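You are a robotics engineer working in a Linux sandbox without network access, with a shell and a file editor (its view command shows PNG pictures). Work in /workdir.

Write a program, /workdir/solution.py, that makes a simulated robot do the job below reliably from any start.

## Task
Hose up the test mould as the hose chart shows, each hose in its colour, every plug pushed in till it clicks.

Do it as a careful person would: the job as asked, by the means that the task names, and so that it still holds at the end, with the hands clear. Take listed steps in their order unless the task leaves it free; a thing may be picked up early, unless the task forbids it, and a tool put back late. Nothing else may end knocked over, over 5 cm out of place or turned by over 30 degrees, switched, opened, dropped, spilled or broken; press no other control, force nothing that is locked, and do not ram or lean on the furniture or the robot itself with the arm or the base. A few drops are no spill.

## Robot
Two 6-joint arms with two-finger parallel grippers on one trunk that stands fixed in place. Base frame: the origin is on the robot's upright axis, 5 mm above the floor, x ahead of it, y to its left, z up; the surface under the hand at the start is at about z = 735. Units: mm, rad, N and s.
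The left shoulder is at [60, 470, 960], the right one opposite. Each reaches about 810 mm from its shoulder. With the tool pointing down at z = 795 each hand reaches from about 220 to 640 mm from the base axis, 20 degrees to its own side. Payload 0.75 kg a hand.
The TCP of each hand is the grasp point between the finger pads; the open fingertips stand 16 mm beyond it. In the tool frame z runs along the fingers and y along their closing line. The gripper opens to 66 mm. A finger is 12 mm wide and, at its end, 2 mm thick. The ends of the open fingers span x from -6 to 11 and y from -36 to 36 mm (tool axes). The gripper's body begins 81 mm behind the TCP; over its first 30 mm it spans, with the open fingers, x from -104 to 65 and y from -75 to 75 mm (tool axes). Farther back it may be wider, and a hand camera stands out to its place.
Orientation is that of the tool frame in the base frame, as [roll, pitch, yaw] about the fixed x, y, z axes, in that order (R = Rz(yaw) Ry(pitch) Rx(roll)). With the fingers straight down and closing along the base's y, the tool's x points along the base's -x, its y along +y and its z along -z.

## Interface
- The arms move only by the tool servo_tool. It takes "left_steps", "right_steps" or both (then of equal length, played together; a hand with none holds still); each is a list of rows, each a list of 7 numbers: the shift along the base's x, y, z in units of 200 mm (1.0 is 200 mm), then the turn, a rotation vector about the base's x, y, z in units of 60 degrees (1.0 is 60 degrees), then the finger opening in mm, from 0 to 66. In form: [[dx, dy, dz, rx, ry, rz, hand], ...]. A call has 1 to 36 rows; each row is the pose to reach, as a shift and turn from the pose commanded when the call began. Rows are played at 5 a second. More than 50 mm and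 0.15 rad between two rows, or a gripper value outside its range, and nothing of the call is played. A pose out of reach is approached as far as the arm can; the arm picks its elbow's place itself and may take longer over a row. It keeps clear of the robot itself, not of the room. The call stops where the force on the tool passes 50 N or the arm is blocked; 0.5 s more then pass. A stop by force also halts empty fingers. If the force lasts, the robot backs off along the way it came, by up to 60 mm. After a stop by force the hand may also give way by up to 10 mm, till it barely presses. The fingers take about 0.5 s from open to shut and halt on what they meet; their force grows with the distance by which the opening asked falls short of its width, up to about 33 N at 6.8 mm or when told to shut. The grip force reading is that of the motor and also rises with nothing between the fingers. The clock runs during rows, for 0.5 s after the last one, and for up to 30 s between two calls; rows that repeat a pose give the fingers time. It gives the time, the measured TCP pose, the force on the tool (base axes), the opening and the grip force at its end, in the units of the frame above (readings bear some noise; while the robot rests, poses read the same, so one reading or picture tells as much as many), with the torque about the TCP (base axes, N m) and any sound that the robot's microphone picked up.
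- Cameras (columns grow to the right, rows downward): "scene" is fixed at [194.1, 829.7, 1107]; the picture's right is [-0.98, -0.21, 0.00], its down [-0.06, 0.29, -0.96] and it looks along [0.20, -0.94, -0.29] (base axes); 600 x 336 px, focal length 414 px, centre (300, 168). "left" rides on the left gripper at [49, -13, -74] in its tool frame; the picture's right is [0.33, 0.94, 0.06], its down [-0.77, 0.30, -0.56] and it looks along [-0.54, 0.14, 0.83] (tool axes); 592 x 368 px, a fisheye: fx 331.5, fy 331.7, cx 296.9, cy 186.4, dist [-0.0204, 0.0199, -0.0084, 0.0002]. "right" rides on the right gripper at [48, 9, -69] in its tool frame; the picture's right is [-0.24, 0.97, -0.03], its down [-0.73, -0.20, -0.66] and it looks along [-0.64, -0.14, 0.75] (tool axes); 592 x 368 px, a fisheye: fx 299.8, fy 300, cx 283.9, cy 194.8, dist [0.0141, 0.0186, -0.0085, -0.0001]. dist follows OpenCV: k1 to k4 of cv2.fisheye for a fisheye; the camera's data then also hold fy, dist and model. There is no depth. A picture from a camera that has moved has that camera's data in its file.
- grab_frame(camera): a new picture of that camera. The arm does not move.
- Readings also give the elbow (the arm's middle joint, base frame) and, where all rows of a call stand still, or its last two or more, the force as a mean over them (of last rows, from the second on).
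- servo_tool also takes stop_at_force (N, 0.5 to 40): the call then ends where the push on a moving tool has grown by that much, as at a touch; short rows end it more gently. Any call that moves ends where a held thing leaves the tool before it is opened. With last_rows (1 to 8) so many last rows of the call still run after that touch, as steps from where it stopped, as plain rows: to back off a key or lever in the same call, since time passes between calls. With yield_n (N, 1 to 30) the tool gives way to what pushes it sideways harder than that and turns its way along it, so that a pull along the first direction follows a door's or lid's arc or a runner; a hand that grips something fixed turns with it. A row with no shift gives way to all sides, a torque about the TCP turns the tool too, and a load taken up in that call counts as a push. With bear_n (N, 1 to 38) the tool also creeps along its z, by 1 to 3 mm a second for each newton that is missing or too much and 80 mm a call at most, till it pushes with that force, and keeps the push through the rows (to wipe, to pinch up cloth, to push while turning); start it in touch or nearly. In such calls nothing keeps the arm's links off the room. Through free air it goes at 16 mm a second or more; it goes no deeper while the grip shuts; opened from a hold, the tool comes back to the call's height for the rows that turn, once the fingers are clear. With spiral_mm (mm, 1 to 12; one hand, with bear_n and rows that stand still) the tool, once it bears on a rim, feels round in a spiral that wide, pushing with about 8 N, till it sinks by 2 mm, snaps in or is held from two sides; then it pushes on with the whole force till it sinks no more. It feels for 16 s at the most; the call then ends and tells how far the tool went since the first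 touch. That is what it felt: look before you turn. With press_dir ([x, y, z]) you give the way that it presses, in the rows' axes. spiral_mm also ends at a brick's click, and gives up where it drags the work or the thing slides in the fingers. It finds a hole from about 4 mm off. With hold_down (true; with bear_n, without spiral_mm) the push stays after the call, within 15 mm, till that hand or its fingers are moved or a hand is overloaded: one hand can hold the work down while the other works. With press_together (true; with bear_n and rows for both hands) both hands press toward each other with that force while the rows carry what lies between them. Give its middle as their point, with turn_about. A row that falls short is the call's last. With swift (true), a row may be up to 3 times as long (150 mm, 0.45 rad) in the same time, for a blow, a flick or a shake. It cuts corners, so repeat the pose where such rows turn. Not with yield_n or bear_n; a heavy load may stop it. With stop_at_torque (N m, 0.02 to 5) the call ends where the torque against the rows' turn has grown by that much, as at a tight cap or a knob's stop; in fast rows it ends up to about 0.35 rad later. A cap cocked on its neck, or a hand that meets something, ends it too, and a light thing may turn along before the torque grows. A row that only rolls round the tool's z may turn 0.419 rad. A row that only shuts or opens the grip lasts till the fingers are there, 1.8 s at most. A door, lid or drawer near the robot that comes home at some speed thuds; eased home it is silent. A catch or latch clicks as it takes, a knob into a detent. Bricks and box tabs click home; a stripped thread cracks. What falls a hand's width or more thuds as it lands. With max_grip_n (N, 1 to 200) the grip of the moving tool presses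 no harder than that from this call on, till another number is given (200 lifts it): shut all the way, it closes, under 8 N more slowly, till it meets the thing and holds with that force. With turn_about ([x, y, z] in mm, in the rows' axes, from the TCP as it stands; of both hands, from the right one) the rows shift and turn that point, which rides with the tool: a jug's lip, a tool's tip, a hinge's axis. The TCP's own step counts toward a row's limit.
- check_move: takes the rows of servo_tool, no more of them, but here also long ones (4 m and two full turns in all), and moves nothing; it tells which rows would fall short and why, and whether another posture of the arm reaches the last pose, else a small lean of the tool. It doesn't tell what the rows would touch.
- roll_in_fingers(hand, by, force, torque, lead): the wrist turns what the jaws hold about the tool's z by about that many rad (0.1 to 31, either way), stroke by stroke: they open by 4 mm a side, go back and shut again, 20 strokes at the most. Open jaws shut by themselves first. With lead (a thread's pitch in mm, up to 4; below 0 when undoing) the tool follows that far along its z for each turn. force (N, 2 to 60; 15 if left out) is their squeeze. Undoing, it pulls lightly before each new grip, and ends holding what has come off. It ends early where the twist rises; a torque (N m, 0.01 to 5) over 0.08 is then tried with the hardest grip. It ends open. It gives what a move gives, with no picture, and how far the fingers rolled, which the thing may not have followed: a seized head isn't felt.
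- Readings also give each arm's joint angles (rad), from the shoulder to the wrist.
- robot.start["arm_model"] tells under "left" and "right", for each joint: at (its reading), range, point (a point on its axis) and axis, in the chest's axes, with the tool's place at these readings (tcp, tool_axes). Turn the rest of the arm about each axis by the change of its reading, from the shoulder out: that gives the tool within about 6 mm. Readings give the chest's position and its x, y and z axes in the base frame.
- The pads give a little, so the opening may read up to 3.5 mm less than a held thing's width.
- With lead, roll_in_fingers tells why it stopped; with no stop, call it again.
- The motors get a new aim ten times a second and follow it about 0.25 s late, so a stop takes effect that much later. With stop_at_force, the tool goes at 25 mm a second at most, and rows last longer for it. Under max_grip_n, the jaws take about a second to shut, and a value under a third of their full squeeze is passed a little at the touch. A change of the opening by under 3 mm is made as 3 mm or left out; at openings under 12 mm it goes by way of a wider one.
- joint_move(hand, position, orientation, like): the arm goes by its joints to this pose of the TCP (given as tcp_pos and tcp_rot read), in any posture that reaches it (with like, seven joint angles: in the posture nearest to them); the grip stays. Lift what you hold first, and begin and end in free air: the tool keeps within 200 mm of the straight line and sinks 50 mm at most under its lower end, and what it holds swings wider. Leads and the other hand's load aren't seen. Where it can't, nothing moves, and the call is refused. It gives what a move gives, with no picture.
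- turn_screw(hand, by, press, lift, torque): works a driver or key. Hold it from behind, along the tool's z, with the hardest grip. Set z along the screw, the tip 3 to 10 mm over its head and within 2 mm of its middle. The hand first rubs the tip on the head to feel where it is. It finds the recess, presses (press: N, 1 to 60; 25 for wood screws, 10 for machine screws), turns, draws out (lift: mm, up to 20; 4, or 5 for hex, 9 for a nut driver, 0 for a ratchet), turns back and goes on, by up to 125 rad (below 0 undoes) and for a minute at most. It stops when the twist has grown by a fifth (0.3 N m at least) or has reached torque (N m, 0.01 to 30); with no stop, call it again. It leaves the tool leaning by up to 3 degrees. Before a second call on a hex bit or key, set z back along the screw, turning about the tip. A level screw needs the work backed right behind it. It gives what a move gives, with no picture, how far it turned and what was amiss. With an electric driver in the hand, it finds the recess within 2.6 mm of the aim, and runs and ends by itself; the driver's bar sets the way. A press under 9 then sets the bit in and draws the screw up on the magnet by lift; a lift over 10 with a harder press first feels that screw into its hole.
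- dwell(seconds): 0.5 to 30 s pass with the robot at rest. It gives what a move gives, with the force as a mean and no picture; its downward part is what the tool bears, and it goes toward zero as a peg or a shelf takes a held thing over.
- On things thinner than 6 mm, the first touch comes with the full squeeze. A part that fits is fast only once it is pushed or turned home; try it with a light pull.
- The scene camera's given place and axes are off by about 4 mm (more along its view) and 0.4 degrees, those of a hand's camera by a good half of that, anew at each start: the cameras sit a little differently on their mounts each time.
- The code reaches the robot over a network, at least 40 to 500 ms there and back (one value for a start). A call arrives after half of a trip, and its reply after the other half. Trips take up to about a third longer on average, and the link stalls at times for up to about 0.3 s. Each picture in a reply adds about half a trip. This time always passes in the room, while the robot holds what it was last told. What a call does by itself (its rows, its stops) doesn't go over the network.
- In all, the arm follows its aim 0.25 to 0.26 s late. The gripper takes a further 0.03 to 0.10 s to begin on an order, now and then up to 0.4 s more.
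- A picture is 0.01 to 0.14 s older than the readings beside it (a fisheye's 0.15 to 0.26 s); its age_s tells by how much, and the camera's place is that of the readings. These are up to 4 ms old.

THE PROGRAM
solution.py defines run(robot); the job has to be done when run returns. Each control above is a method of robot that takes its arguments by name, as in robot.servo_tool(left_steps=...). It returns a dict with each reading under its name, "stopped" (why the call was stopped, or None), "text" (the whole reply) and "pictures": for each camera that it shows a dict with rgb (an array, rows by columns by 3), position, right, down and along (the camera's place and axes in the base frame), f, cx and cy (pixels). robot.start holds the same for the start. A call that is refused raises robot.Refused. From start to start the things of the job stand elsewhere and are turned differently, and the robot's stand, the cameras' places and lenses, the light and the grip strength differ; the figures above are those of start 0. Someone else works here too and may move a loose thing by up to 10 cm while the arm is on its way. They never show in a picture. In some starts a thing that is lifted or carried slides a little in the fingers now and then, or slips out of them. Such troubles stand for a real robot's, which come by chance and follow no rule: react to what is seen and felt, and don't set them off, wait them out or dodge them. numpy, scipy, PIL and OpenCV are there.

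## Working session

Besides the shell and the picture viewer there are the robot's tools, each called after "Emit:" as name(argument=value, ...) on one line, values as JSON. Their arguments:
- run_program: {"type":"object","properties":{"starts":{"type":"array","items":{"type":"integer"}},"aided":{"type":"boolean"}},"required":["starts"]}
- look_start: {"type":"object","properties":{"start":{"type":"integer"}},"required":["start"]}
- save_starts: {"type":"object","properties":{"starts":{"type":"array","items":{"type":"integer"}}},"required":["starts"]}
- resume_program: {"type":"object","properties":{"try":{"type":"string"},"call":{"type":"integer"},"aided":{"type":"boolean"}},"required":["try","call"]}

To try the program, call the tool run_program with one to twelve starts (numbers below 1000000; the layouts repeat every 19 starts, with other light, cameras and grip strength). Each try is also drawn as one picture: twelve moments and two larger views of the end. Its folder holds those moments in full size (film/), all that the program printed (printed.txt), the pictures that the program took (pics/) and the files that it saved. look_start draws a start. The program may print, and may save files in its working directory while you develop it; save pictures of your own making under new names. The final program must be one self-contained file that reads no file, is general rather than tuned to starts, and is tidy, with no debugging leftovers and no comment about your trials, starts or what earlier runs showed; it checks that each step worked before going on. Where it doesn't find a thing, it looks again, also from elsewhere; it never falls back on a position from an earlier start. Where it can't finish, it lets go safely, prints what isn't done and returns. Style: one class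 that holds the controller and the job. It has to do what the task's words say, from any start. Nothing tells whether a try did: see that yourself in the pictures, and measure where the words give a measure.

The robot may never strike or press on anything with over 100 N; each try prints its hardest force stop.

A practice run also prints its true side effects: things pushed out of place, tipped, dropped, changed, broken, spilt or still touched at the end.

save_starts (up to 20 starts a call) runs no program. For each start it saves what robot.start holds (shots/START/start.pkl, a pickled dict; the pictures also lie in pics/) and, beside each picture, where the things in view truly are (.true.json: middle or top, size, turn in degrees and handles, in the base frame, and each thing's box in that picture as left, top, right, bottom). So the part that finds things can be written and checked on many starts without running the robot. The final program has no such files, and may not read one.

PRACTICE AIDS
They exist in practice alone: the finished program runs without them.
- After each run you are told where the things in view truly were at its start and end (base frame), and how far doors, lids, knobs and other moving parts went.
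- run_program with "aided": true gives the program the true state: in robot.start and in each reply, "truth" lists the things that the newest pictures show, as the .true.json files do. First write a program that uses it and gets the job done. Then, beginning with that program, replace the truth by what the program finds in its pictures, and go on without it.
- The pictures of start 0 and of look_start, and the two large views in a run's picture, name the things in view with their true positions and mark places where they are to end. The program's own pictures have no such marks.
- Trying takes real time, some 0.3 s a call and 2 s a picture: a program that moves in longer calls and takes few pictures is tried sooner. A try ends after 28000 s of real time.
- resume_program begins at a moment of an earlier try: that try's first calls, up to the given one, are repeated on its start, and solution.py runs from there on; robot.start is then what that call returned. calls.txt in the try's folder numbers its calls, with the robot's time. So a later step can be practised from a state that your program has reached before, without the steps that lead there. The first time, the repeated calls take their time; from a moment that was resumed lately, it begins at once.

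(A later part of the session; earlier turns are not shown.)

Emit:
run_program(starts=[12,13,14,15,16,17,18], aided=true)

```text
start 12: the program ran to its end; ended at 99 s after 55 calls; force stops 0; side effects: none; picture: runs/006_start12/film.png
truly, at the start (base frame, mm): blue water hose middle [314.0, 405.0, 736.0]; blue hose plug middle [407.0, 487.0, 739.0], turned -73.0 degrees; blue hose plug middle [437.0, 412.0, 739.0], turned -61.0 degrees; blue water hose middle [318.0, 197.0, 736.0]; blue hose plug middle [410.0, 112.0, 739.0], turned -146.0 degrees; blue hose plug middle [340.0, 79.0, 739.0], turned -146.0 degrees; yellow water hose middle [326.0, -107.0, 738.0]; yellow hose plug middle [408.0, -7.0, 740.0], turned -66.0 degrees; yellow hose plug middle [461.0, -124.0, 739.0], turned -75.0 degrees; red water hose middle [355.0, -39.0, 736.0]; red hose plug middle [465.0, 14.0, 739.0], turned -89.0 degrees; red hose plug middle [475.0, -64.0, 739.0], turned -77.0 degrees; red water hose middle [313.0, -238.0, 736.0]; red hose plug middle [422.0, -166.0, 739.0], turned -78.0 degrees; red hose plug middle [433.0, -273.0, 739.0], turned -82.0 degrees
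truly, at the end (base frame, mm): blue water hose middle [314.0, 405.0, 736.0]; blue hose plug middle [407.0, 487.0, 739.0], turned -73.0 degrees; blue hose plug middle [437.0, 412.0, 739.0], turned -61.0 degrees; blue water hose middle [318.0, 197.0, 736.0]; blue hose plug middle [410.0, 112.0, 739.0], turned -146.0 degrees; blue hose plug middle [340.0, 79.0, 739.0], turned -146.0 degrees; yellow water hose middle [326.0, -107.0, 738.0]; yellow hose plug middle [408.0, -7.0, 740.0], turned -66.0 degrees; yellow hose plug middle [461.0, -124.0, 739.0], turned -75.0 degrees; red water hose middle [355.0, -39.0, 736.0]; red hose plug middle [465.0, 14.0, 739.0], turned -89.0 degrees; red hose plug middle [475.0, -64.0, 739.0], turned -77.0 degrees; red water hose middle [313.0, -238.0, 736.0]; red hose plug middle [422.0, -166.0, 739.0], turned -78.0 degrees

start 13: the program ran to its end; ended at 79 s after 55 calls; force stops 0; side effects: none; picture: runs/006_start13/film.png
truly, at the start (base frame, mm): blue water hose middle [457.0, 328.0, 753.0]; blue hose plug middle [567.0, 408.0, 756.0], turned -79.0 degrees; blue hose plug middle [573.0, 257.0, 756.0], turned -96.0 degrees; blue water hose middle [375.0, 121.0, 753.0]; blue hose plug middle [488.0, 176.0, 756.0], turned -87.0 degrees; blue hose plug middle [492.0, 76.0, 756.0], turned -87.0 degrees; yellow water hose middle [354.0, -101.0, 757.0]; yellow hose plug middle [487.0, -94.0, 757.0], turned -114.0 degrees; yellow hose plug middle [415.0, -224.0, 756.0], turned -130.0 degrees; red water hose middle [272.0, -27.0, 753.0]; red hose plug middle [377.0, -67.0, 756.0], turned -131.0 degrees; red hose plug middle [367.0, -90.0, 756.0], turned -105.0 degrees; red water hose middle [291.0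, -434.0, 753.0]; red hose plug middle [397.0, -368.0, 756.0], turned -82.0 degrees; red hose plug middle [411.0, -467.0, 756.0], turned -82.0 degrees
truly, at the end (base frame, mm): blue water hose middle [457.0, 328.0, 753.0]; blue hose plug middle [567.0, 408.0, 756.0], turned -79.0 degrees; blue hose plug middle [573.0, 257.0, 756.0], turned -96.0 degrees; blue water hose middle [375.0, 121.0, 753.0]; blue hose plug middle [488.0, 176.0, 756.0], turned -87.0 degrees; blue hose plug middle [492.0, 76.0, 756.0], turned -87.0 degrees; yellow water hose middle [354.0, -101.0, 757.0]; yellow hose plug middle [487.0, -94.0, 757.0], turned -114.0 degrees; yellow hose plug middle [415.0, -224.0, 756.0], turned -130.0 degrees; red water hose middle [272.0, -27.0, 753.0]; red hose plug middle [377.0, -67.0, 756.0], turned -131.0 degrees; red hose plug middle [367.0, -90.0, 756.0], turned -105.0 degrees; red water hose middle [291.0, -434.0, 753.0]; red hose plug middle [397.0, -368.0, 756.0], turned -82.0 degrees; red hose plug middle [411.0, -467.0, 756.0], turned -82.0 degrees

start 14: the program ran to its end; ended at 75 s after 55 calls; force stops 0; side effects: none; picture: runs/006_start14/film.png
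truly, at the start (base frame, mm): blue water hose middle [279.0, 483.0, 754.0]; blue hose plug middle [398.0, 502.0, 758.0], turned -105.0 degrees; blue hose plug middle [386.0, 409.0, 758.0], turned -115.0 degrees; blue water hose middle [274.0, 232.0, 754.0]; blue hose plug middle [382.0, 276.0, 758.0], turned -90.0 degrees; blue hose plug middle [392.0, 233.0, 758.0], turned -68.0 degrees; yellow water hose middle [293.0, 71.0, 754.0]; yellow hose plug middle [408.0, 136.0, 758.0], turned -83.0 degrees; yellow hose plug middle [409.0, 9.0, 758.0], turned -96.0 degrees; red water hose middle [298.0, -163.0, 754.0]; red hose plug middle [400.0, -97.0, 758.0], turned -80.0 degrees; red hose plug middle [418.0, -161.0, 758.0], turned -66.0 degrees; red water hose middle [269.0, -274.0, 754.0]; red hose plug middle [384.0, -249.0, 758.0], turned -99.0 degrees; red hose plug middle [384.0, -294.0, 758.0], turned -78.0 degrees; hose chart middle [719.0, 68.0, 884.0], turned -93.0 degrees
truly, at the end (base frame, mm): blue water hose middle [279.0, 483.0, 754.0]; blue hose plug middle [398.0, 502.0, 758.0], turned -105.0 degrees; blue hose plug middle [386.0, 409.0, 758.0], turned -115.0 degrees; blue water hose middle [274.0, 232.0, 754.0]; blue hose plug middle [382.0, 276.0, 758.0], turned -90.0 degrees; blue hose plug middle [392.0, 233.0, 758.0], turned -68.0 degrees; yellow water hose middle [293.0, 71.0, 754.0]; yellow hose plug middle [408.0, 136.0, 758.0], turned -83.0 degrees; yellow hose plug middle [409.0, 9.0, 758.0], turned -96.0 degrees; red water hose middle [298.0, -163.0, 754.0]; red hose plug middle [400.0, -97.0, 758.0], turned -80.0 degrees; red hose plug middle [418.0, -161.0, 758.0], turned -66.0 degrees; red water hose middle [269.0, -274.0,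 754.0]; red hose plug middle [384.0, -249.0, 758.0], turned -99.0 degrees; red hose plug middle [384.0, -294.0, 758.0], turned -78.0 degrees

start 15: the program ran to its end; ended at 84 s after 55 calls; force stops 0; side effects: none; picture: runs/006_start15/film.png
truly, at the start (base frame, mm): blue water hose middle [373.0, 255.0, 754.0]; blue hose plug middle [451.0, 354.0, 758.0], turned -61.0 degrees; blue hose plug middle [498.0, 266.0, 758.0], turned -61.0 degrees; blue water hose middle [267.0, 187.0, 760.0]; blue hose plug middle [389.0, 256.0, 758.0], turned -83.0 degrees; blue hose plug middle [373.0, 108.0, 758.0], turned -99.0 degrees; yellow water hose middle [357.0, 121.0, 754.0]; yellow hose plug middle [470.0, 177.0, 758.0], turned -87.0 degrees; yellow hose plug middle [475.0, 77.0, 758.0], turned -87.0 degrees; red water hose middle [313.0, -154.0, 759.0]; red hose plug middle [302.0, -23.0, 758.0], turned -19.0 degrees; red hose plug middle [432.0, -84.0, 758.0], turned -39.0 degrees; red water hose middle [347.0, -208.0, 754.0]; red hose plug middle [462.0, -157.0, 758.0], turned -90.0 degrees; red hose plug middle [463.0, -257.0, 758.0], turned -90.0 degrees
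truly, at the end (base frame, mm): blue water hose middle [373.0, 255.0, 754.0]; blue hose plug middle [451.0, 354.0, 758.0], turned -61.0 degrees; blue hose plug middle [498.0, 266.0, 758.0], turned -61.0 degrees; blue water hose middle [267.0, 187.0, 760.0]; blue hose plug middle [389.0, 256.0, 758.0], turned -83.0 degrees; blue hose plug middle [373.0, 108.0, 758.0], turned -99.0 degrees; yellow water hose middle [357.0, 121.0, 754.0]; yellow hose plug middle [470.0, 177.0, 758.0], turned -87.0 degrees; yellow hose plug middle [475.0, 77.0, 758.0], turned -87.0 degrees; red water hose middle [313.0, -154.0, 759.0]; red hose plug middle [302.0, -23.0, 758.0], turned -19.0 degrees; red hose plug middle [432.0, -84.0, 758.0], turned -39.0 degrees; red water hose middle [347.0, -208.0, 754.0]; red hose plug middle [462.0, -157.0, 758.0], turned -90.0 degrees; red hose plug middle [463.0, -257.0, 758.0], turned -90.0 degrees

start 16: the program ran to its end; ended at 79 s after 55 calls; force stops 0; side effects: none; picture: runs/006_start16/film.png
truly, at the start (base frame, mm): blue water hose middle [407.0, 308.0, 744.0]; blue hose plug middle [527.0, 297.0, 747.0], turned -117.0 degrees; blue hose plug middle [503.0, 236.0, 747.0], turned -105.0 degrees; blue water hose middle [374.0, 54.0, 744.0]; blue hose plug middle [485.0, 98.0, 747.0], turned -92.0 degrees; blue hose plug middle [493.0, 26.0, 747.0], turned -80.0 degrees; yellow water hose middle [321.0, -76.0, 744.0]; yellow hose plug middle [445.0, -112.0, 747.0], turned -130.0 degrees; yellow hose plug middle [367.0, -197.0, 747.0], turned -137.0 degrees; red water hose middle [322.0, -197.0, 747.0]; red hose plug middle [444.0, -173.0, 748.0], turned -109.0 degrees; red hose plug middle [425.0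, -266.0, 747.0], turned -91.0 degrees; red water hose middle [319.0, -353.0, 744.0]; red hose plug middle [441.0, -348.0, 747.0], turned -118.0 degrees; red hose plug middle [413.0, -438.0, 747.0], turned -109.0 degrees
truly, at the end (base frame, mm): blue water hose middle [407.0, 308.0, 744.0]; blue hose plug middle [527.0, 297.0, 747.0], turned -117.0 degrees; blue hose plug middle [503.0, 236.0, 747.0], turned -105.0 degrees; blue water hose middle [374.0, 54.0, 744.0]; blue hose plug middle [485.0, 98.0, 747.0], turned -92.0 degrees; blue hose plug middle [493.0, 26.0, 747.0], turned -80.0 degrees; yellow water hose middle [321.0, -76.0, 744.0]; yellow hose plug middle [445.0, -112.0, 747.0], turned -130.0 degrees; yellow hose plug middle [367.0, -197.0, 747.0], turned -137.0 degrees; red water hose middle [322.0, -197.0, 747.0]; red hose plug middle [444.0, -173.0, 748.0], turned -109.0 degrees; red hose plug middle [425.0, -266.0, 747.0], turned -91.0 degrees; red water hose middle [319.0, -353.0, 744.0]; red hose plug middle [441.0, -348.0, 747.0], turned -118.0 degrees; red hose plug middle [413.0, -438.0, 747.0], turned -109.0 degrees

start 17: the program ran to its end; ended at 89 s after 55 calls; force stops 0; side effects: none; picture: runs/006_start17/film.png
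truly, at the start (base frame, mm): blue water hose middle [359.0, 386.0, 753.0]; blue hose plug middle [496.0, 373.0, 757.0], turned -118.0 degrees; blue hose plug middle [405.0, 257.0, 757.0], turned -138.0 degrees; blue water hose middle [262.0, 77.0, 755.0]; blue hose plug middle [403.0, 101.0, 757.0], turned -104.0 degrees; blue hose plug middle [324.0, -52.0, 758.0], turned -131.0 degrees; yellow water hose middle [355.0, -27.0, 753.0]; yellow hose plug middle [452.0, 56.0, 757.0], turned -72.0 degrees; yellow hose plug middle [482.0, -39.0, 757.0], turned -72.0 degrees; red water hose middle [354.0, -176.0, 756.0]; red hose plug middle [454.0, -101.0, 757.0], turned -75.0 degrees; red hose plug middle [480.0, -187.0, 758.0], turned -73.0 degrees; red water hose middle [335.0, -267.0, 758.0]; red hose plug middle [448.0, -287.0, 759.0], turned -116.0 degrees; red hose plug middle [410.0, -368.0, 757.0], turned -126.0 degrees
truly, at the end (base frame, mm): blue water hose middle [359.0, 386.0, 753.0]; blue hose plug middle [496.0, 373.0, 757.0], turned -118.0 degrees; blue hose plug middle [405.0, 257.0, 757.0], turned -138.0 degrees; blue water hose middle [262.0, 77.0, 755.0]; blue hose plug middle [403.0, 101.0, 757.0], turned -104.0 degrees; blue hose plug middle [324.0, -52.0, 758.0], turned -131.0 degrees; yellow water hose middle [355.0, -27.0, 753.0]; yellow hose plug middle [452.0, 56.0, 757.0], turned -72.0 degrees; yellow hose plug middle [482.0, -39.0, 757.0], turned -72.0 degrees; red water hose middle [354.0, -176.0, 756.0]; red hose plug middle [454.0, -101.0, 757.0], turned -75.0 degrees; red hose plug middle [480.0, -187.0, 758.0], turned -73.0 degrees; red water hose middle [335.0, -267.0, 758.0]; red hose plug middle [448.0, -287.0, 759.0],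 turned -116.0 degrees; red hose plug middle [410.0, -368.0, 757.0], turned -126.0 degrees

start 18: the program ran to its end; ended at 78 s after 55 calls; force stops 0; side effects: none; picture: runs/006_start18/film.png
truly, at the start (base frame, mm): blue water hose middle [340.0, 297.0, 751.0]; blue hose plug middle [413.0, 401.0, 754.0], turned -60.0 degrees; blue hose plug middle [471.0, 302.0, 754.0], turned -66.0 degrees; blue water hose middle [284.0, 91.0, 753.0]; blue hose plug middle [388.0, 159.0, 754.0], turned -81.0 degrees; blue hose plug middle [408.0, 63.0, 754.0], turned -79.0 degrees; yellow water hose middle [279.0, 65.0, 754.0]; yellow hose plug middle [388.0, 134.0, 754.0], turned -80.0 degrees; yellow hose plug middle [399.0, 37.0, 755.0], turned -78.0 degrees; red water hose middle [317.0, -26.0, 751.0]; red hose plug middle [451.0, 3.0, 754.0], turned -113.0 degrees; red hose plug middle [403.0, -103.0, 754.0], turned -121.0 degrees; red water hose middle [352.0, -247.0, 751.0]; red hose plug middle [452.0, -174.0, 754.0], turned -79.0 degrees; red hose plug middle [479.0, -271.0, 754.0], turned -78.0 degrees
truly, at the end (base frame, mm): blue water hose middle [340.0, 297.0, 751.0]; blue hose plug middle [413.0, 401.0, 754.0], turned -60.0 degrees; blue hose plug middle [471.0, 302.0, 754.0], turned -66.0 degrees; blue water hose middle [284.0, 91.0, 753.0]; blue hose plug middle [388.0, 159.0, 754.0], turned -81.0 degrees; blue hose plug middle [408.0, 63.0, 754.0], turned -79.0 degrees; yellow water hose middle [279.0, 65.0, 754.0]; yellow hose plug middle [388.0, 134.0, 754.0], turned -80.0 degrees; yellow hose plug middle [399.0, 37.0, 755.0], turned -78.0 degrees; red water hose middle [317.0, -26.0, 751.0]; red hose plug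 middle [451.0, 3.0, 754.0], turned -113.0 degrees; red hose plug middle [403.0, -103.0, 754.0], turned -121.0 degrees; red water hose middle [352.0, -247.0, 751.0]; red hose plug middle [452.0, -174.0, 754.0], turned -79.0 degrees; red hose plug middle [479.0, -271.0, 754.0], turned -78.0 degrees
```

```bash
cd /workdir; cat runs/00[56]*/log.txt | cut -c1-200 | head; df -h . | tail -1
```

```text
/dev/vda        252G  2.8G   79G   4% /cat: 'runs/00[56]*/log.txt': No such file or directory
```

```bash
cd /workdir && ls -R src dev | head -50 && cat src/00_head.py src/10_kin.py
```

```text
dev:
build.py
devtail.py
e1.py
e2.py
fake.py
fitmodel.py
fric.py
geo.py
mont.py
probe_base.py
sfm.py
sol.py
t0.py

src:
00_head.py
10_kin.py
20_motion.py
30_cam.py
"""Hose up the test mould: A-1 and B-3 in blue, 2-5 in yellow, 4-C and 6-D in red."""
import itertools

import cv2
import numpy as np
from scipy import ndimage
from scipy.optimize import least_squares
from scipy.spatial import cKDTree
from scipy.spatial.transform import Rotation

HANDS = ("left", "right")
SIDE = {"left": 1, "right": -1}
JOINTS = [0, 1, 3, 4, 5, 6]                              # the readings that are real joints
JOINT_PLAY = np.array([3.5, 13, 10, 2, 2, 4]) / 1000     # rad by which friction lets a joint trail
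UP = np.array([0.0, 0.0, 1.0])


def unit(v):
    return v / np.maximum(np.linalg.norm(v, axis=-1, keepdims=True), 1e-9)


def turn(rotvec):
    """Rotation matrices of rotation vectors."""
    rotvec = np.asarray(rotvec, float)
    return Rotation.from_rotvec(rotvec.reshape(-1, 3)).as_matrix().reshape(rotvec.shape + (3,))


def rotvec(matrix):
    return Rotation.from_matrix(matrix).as_rotvec()


def apply(matrix, v):
    return np.einsum("...ij,...j->...i", matrix, v)


def wrap(angle):
    return (angle + np.pi) % (2 * np.pi) - np.pi


def level(heading):
    """The level unit vector of a heading."""
    return np.stack([np.cos(heading), np.sin(heading), np.zeros_like(heading)], -1)


def tool_axes(heading, pitch, roll=0.0):
    """Fingers down, then leant forward by pitch, rolled about the heading and turned to it."""
    x, y, z = np.eye(3)
    return (turn(np.multiply.outer(heading, z)) @ turn(np.multiply.outer(roll, x))
            @ turn(np.multiply.outer(pitch, -y)) @ np.diag([-1.0, 1.0, -1.0]))


class HoseJob:
    """Controller and job. Poses are true poses in the base frame unless called 'read'."""

    def __init__(self, robot):
        self.robot = robot
        self.reply = robot.start
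        self.chain = {h: self.read_chain(h) for h in HANDS}
        self.mount = {h: self.read_mount(h) for h in HANDS}
        self.errors = {h: np.zeros(12) for h in HANDS}   # joint offsets, camera shift, camera turn
        self.play = {h: JOINT_PLAY.copy() for h in HANDS}
        self.slack = {h: np.zeros(6) for h in HANDS}     # how far each joint trails its command
        self.opening = {h: 66.0 for h in HANDS}
        self.table = 742.0

    # ---------------------------------------------------------------- kinematics

    def read_chain(self, hand):
        """The arm's axes, points and tool pose with all joints at zero."""
        model = self.robot.start["arm_model"][hand]
        chest = np.array(self.robot.start["chest position"])
        axes = unit(np.array(model["axis"])[JOINTS])
        points = np.vstack([np.array(model["point"])[JOINTS], model["tcp"]]) + chest
        tool = turn(rotvec(np.array(model["tool_axes"]).T))
        for j, angle in enumerate(np.array(model["at"])[JOINTS]):
            back = turn(-angle * axes[j])
            axes[j:] = axes[j:] @ back.T
            points[j:] = points[j] + (points[j:] - points[j]) @ back.T
            tool = back @ tool
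        return dict(axes=axes, points=points, tool=tool, range=np.array(model["range"])[JOINTS])

    def read_mount(self, hand):
        """The camera's stated place and axes in the tool frame."""
        pos, axes = self.forward(hand, np.array(self.robot.start["arm_model"][hand]["at"])[JOINTS])
        picture = self.robot.start["pictures"][hand]
        return axes.T @ (picture["position"] - pos), axes.T @ self.stated_axes(picture)

    @staticmethod
    def stated_axes(picture):
        return turn(rotvec(np.column_stack([picture["right"], picture["down"], picture["along"]])))

    def forward(self, hand, q):
        """Tool position and axes for joint angles (any number of leading dimensions)."""
        chain = self.chain[hand]
        pos, axes = chain["points"][6], chain["tool"]
        for j in range(5, -1, -1):
            step = turn(q[..., j, None] * chain["axes"][j])
            pos = chain["points"][j] + apply(step, pos - chain["points"][j])
            axes = step @ axes
        return pos, axes

    def inverse(self, hand, pos, axes):
        """Joint angles, elbow up and wrist bent down; the elbow is straight where out of reach."""
        chain = self.chain[hand]
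        a, p = chain["axes"], chain["points"]
        ahead = unit(np.cross(a[1], UP))
        upper, fore = (complex(v @ UP, v @ ahead) for v in (p[2] - p[1], p[4] - p[2]))
        reach = pos - apply(axes, chain["tool"].T @ (p[6] - p[4])) - p[1]
        q0 = np.arctan2(reach @ np.cross(a[0], ahead), reach @ ahead)
        span = reach[..., 2] + 1j * np.hypot(reach[..., 0], reach[..., 1])
        cos_bend = (abs(span) ** 2 - abs(upper) ** 2 - abs(fore) ** 2) / (2 * abs(upper * fore))
        q2 = np.arccos(np.clip(cos_bend, -1, 1)) - np.angle(fore / upper)
        q1 = np.angle(span / (upper + fore * np.exp(1j * q2)))
        arm = turn(np.multiply.outer(q0, a[0])) @ turn(np.multiply.outer(q1 + q2, a[1]))
        basis = np.column_stack([np.cross(a[4], a[3]), a[4], a[3]])
        m = basis.T @ np.swapaxes(arm, -1, -2) @ axes @ chain["tool"].T @ basis
        q3 = np.arctan2(m[..., 1, 2], m[..., 0, 2])
        q4 = np.arctan2(np.hypot(m[..., 0, 2], m[..., 1, 2]), m[..., 2, 2])
        q5 = np.arctan2(m[..., 2, 1], -m[..., 2, 0]) * np.sign(a[5] @ a[3])
        return np.stack([q0, q1, q2, q3, q4, q5], -1)

    def room(self, hand, pos, axes):
        """Rad left to the nearest joint limit, the straight elbow or the straight wrist."""
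        q = self.inverse(hand, pos, axes) - self.errors[hand][:6]
        low, high = self.chain[hand]["range"].T.copy()
        low[2:5], high[3] = (0.3, -2.1, 0.15), 2.1
        return np.minimum(q - low, high - q - 0.03).min(-1)

    def read_joints(self, hand):
        axes = Rotation.from_euler("xyz", self.reply[hand + "_tcp_rot"]).as_matrix()
        return self.inverse(hand, np.array(self.reply[hand + "_tcp_pos"]), axes)

    def pose(self, hand):
        return self.forward(hand, self.read_joints(hand) + self.errors[hand][:6])

    def force(self, hand):
        return np.array(self.reply[hand + "_wrist_force"])

    def width(self, hand):
        return self.reply[hand + "_grip_width"]
```

```bash
cd /workdir && cat src/20_motion.py src/30_cam.py dev/build.py dev/devtail.py
```

```text
    # ---------------------------------------------------------------- motion

    def send(self, hand, commands, opening=None, **options):
        """Play joint commands (read angles, one per row); tells whether all rows were played."""
        pos0, axes0 = self.forward(hand, self.read_joints(hand) + self.slack[hand])
        pos, axes = self.forward(hand, commands)
        if opening is not None:
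            self.opening[hand] = float(opening)
        rows = np.column_stack([(pos - pos0) / 200, rotvec(axes @ axes0.T) / np.radians(60),
                                np.full(len(pos), self.opening[hand])])
        self.reply = self.robot.servo_tool(**{hand + "_steps": rows.tolist()}, **options)
        if self.reply["stopped"]:
            self.slack[hand] = np.zeros(6)
        return not self.reply["stopped"] and "out of reach" not in self.reply["text"]

    def follow(self, hand, path, opening=None, **options):
        """Go through true joint angles, one set per row, leading each joint by its friction."""
        play = self.play[hand]
        for part in np.array_split(path - self.errors[hand][:6], len(path) // 35 + 1):
            slack = aim = self.slack[hand]
            last, commands = self.read_joints(hand), []
            for q in [*part, part[-1]]:
                moves = np.abs(q - last) > 0.0015
                aim = np.where(moves, np.sign(q - last) * play, aim)
                slack = slack + np.clip(aim - slack, -play, play)
                last = np.where(moves, q, last)
                commands.append(last + slack)
            if not self.send(hand, np.array(commands), opening, **options):
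                return False
            self.slack[hand] = slack
        return True

    def route(self, hand, start, end, step):
        """Joint angles, a row apart, from pose to pose: straight if the joints allow it."""
        shift, swing = end[0] - start[0], rotvec(end[1] @ start[1].T)
        part = np.linspace(0, 1, 200)[:, None]
        pos, axes = start[0] + part * shift, turn(part * swing) @ start[1]
        path, room = self.inverse(hand, pos, axes), self.room(hand, pos, axes)
        if room.min() < min(room[0], room[-1], 0.05) - 0.02:
            path = path[0] + part * (path[-1] - path[0])
            pos, axes = self.forward(hand, path)
        rows = np.max([np.linalg.norm(np.diff(pos, axis=0), axis=1) / step,
                       np.linalg.norm(rotvec(axes[1:] @ np.swapaxes(axes[:-1], 1, 2)), axis=1) / 0.1,
                       np.abs(np.diff(path, axis=0)).max(1) / 0.18], axis=0)
        rows = np.r_[0, np.cumsum(rows + 1e-9)]
        marks = np.linspace(0, rows[-1], int(rows[-1]) + 2)[1:]
        return np.column_stack([np.interp(marks, rows, q) for q in path.T])

    def move(self, hand, *poses, step=32.0, opening=None, **options):
        """Go through the poses; tells whether the tool got to the last one unhindered."""
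        corners = [self.pose(hand), *poses]
        path = np.vstack([self.route(hand, a, b, step) for a, b in zip(corners, corners[1:])])
        return self.follow(hand, path, opening, **options)

    def trim(self, hand, pos, axes, within=0.8, tries=5):
        """Work off what friction and sag have left between the tool and a pose."""
        for _ in range(tries):
            at, at_axes = self.pose(hand)
            self.note('trim', (at - pos).round(1), np.degrees(rotvec(at_axes @ axes.T)).round(1), (self.play[hand] * 1e3).round(1))  #D
            if np.linalg.norm(at - pos) < within and np.linalg.norm(rotvec(at_axes @ axes.T)) < 0.02:
                return True
            before, slack = self.read_joints(hand), self.slack[hand]
            wanted = self.inverse(hand, pos, axes) - self.errors[hand][:6] - before
            if not self.move(hand, (pos, axes)):
                return False
            short = (wanted - (self.read_joints(hand) - before)) * np.sign(wanted)
            reversed_ = (np.abs(wanted) > 0.0015) & (slack * np.sign(wanted) < -0.8 * self.play[hand])
            play = np.clip(self.play[hand] + 0.3 * short * reversed_, 0.4 * JOINT_PLAY, 1.8 * JOINT_PLAY)
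            self.slack[hand] *= play / self.play[hand]
            self.play[hand] = play
        return False

    def grip(self, hand, opening):
        self.send(hand, np.tile(self.read_joints(hand) + self.slack[hand], (2, 1)), opening)

    def park(self, hand):
        place = np.array([270.0, 520.0 * SIDE[hand], 1040.0])
        if np.linalg.norm(self.pose(hand)[0] - place) > 60:
            self.move(hand, (place, tool_axes(0.0, -0.2)), opening=66)

    # ---------------------------------------------------------------- cameras

    def look(self, hand):
        """A picture of the hand's camera, with the read joint angles at which it was taken."""
        view = dict(self.robot.grab_frame(camera=hand)["pictures"][hand], hand=hand)
        axes = self.stated_axes(view) @ self.mount[hand][1].T
        view["joints"] = self.inverse(hand, view["position"] - axes @ self.mount[hand][0], axes)
        return view

    def camera_at(self, hand, joints, errors=None):
        errors = self.errors[hand] if errors is None else errors
        pos, axes = self.forward(hand, joints + errors[:6])
        place, lean = self.mount[hand]
        return pos + apply(axes, place + errors[6:9]), axes @ turn(errors[9:]) @ lean

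    def camera(self, view):
        return self.camera_at(view["hand"], view["joints"])

    @staticmethod
    def lens(view, angle):
        """Fisheye radius per radian off the axis."""
        return np.polyval([*view["dist"][::-1], 1.0], angle ** 2)

    def project(self, view, points):
        """Pixels (column, row) of points."""
        place, axes = self.camera(view)
        local = (points - place) @ axes
        off = np.maximum(np.hypot(local[..., 0], local[..., 1]), 1e-9)
        angle = np.minimum(np.arctan2(off, local[..., 2]), 1.5)
        gain = (angle * self.lens(view, angle) / off)[..., None]
        return local[..., :2] * gain * [view["f"], view["fy"]] + [view["cx"] - 0.5, view["cy"] - 0.5]

    def local_rays(self, view, pixels):
        """Unit rays through pixels, in the camera's axes."""
        xy = (np.asarray(pixels) + 0.5 - [view["cx"], view["cy"]]) / [view["f"], view["fy"]]
        angle = radius = np.linalg.norm(xy, axis=-1, keepdims=True)
        for _ in range(6):
            angle = radius / self.lens(view, angle)
        return np.concatenate([unit(xy) * np.sin(angle), np.cos(angle)], -1)

    def on_plane(self, view, pixels, point, normal=UP):
        """Where the rays through pixels meet a plane."""
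        place, axes = self.camera(view)
        rays = self.local_rays(view, pixels) @ axes.T
        return place + rays * (((point - place) @ normal) / (rays @ normal))[..., None]

    def sample(self, view, image, points):
        """Values of an image of this view at a grid of points; zero outside the picture."""
        return cv2.remap(image, self.project(view, points).astype(np.float32), None, cv2.INTER_LINEAR)

    def viewpoint(self, hand, target, distance, heading, pitch, roll=0.0):
        """The reachable pose nearest to the wished lean that shows the target between the fingers."""
        steps = np.radians(np.arange(-40, 41, 8))
        change = np.array(list(itertools.product(steps, repeat=3)))
        axes = tool_axes(*(change + [heading, pitch, roll]).T)
        place = self.mount[hand][0]
        pos = target - axes @ (place + distance * unit([0, 0, 14] - place))
        lack = np.maximum(0.15 - self.room(hand, pos, axes), 0)
        low = np.maximum(self.table + 122 - pos[:, 2], 0)
        cost = change ** 2 @ [0.5, 1, 1] + 30 * lack + 0.1 * low
        best = np.argmin(cost)
        return (pos[best], axes[best]), cost[best]

    def look_at(self, hand, target, distance, heading, pitch, roll=0.0):
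        self.move(hand, self.viewpoint(hand, target, distance, heading, pitch, roll)[0], opening=66)
        return self.look(hand)

import sys,glob,re
mode=sys.argv[1] if len(sys.argv)>1 else 'dev'
src=''.join(open(f).read() for f in sorted(glob.glob('/workdir/src/*.py')))
dev=src+open('/workdir/dev/devtail.py').read()
open('/workdir/dev/sol.py','w').write(dev)
if mode=='final':
    out=''.join(l for l in src.splitlines(True) if not l.rstrip().endswith('#D')).rstrip()+'\n\n\ndef run(robot):\n    HoseJob(robot).run()\n'
elif mode=='dev':
    out=dev+(open(sys.argv[2]).read() if len(sys.argv)>2 else '')
if mode!='lib': open('/workdir/solution.py','w').write(out)
    def note(self, *a):
        with open('log.txt', 'a') as f:
            print('[%d %.0f]' % (getattr(self.robot, 'n', 0), self.reply.get('time', 0)), *a, file=f)


import pickle as _pickle, time as _time
np.set_printoptions(precision=2, suppress=True, linewidth=200)


class Spy:
    def __init__(s, robot):
        s.r = robot; s.start = robot.start; s.Refused = robot.Refused; s.n = 0; s.truth = robot.start.get('truth')
        s.f = open('calls.pkl', 'wb'); _pickle.dump(('start', {}, robot.start), s.f)

    def __getattr__(s, name):
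        def call(**kw):
            d = getattr(s.r, name)(**kw); s.n += 1
            if 'truth' in d: s.truth = d['truth']
            _pickle.dump((name, kw, d), s.f); s.f.flush()
            ex = [l for l in d['text'].split('\n') if not l.startswith(('left_', 'right_', 'time', 'chest', 'taken')) and 'allow a turn' not in l]
            if ex:
                with open('log.txt', 'a') as f: print('[%d]   >>' % s.n, ex, file=f)
            return d
        return call


def run(robot):
    job = HoseJob(Spy(robot))
    (experiment if 'experiment' in globals() else HoseJob.run)(job)
```

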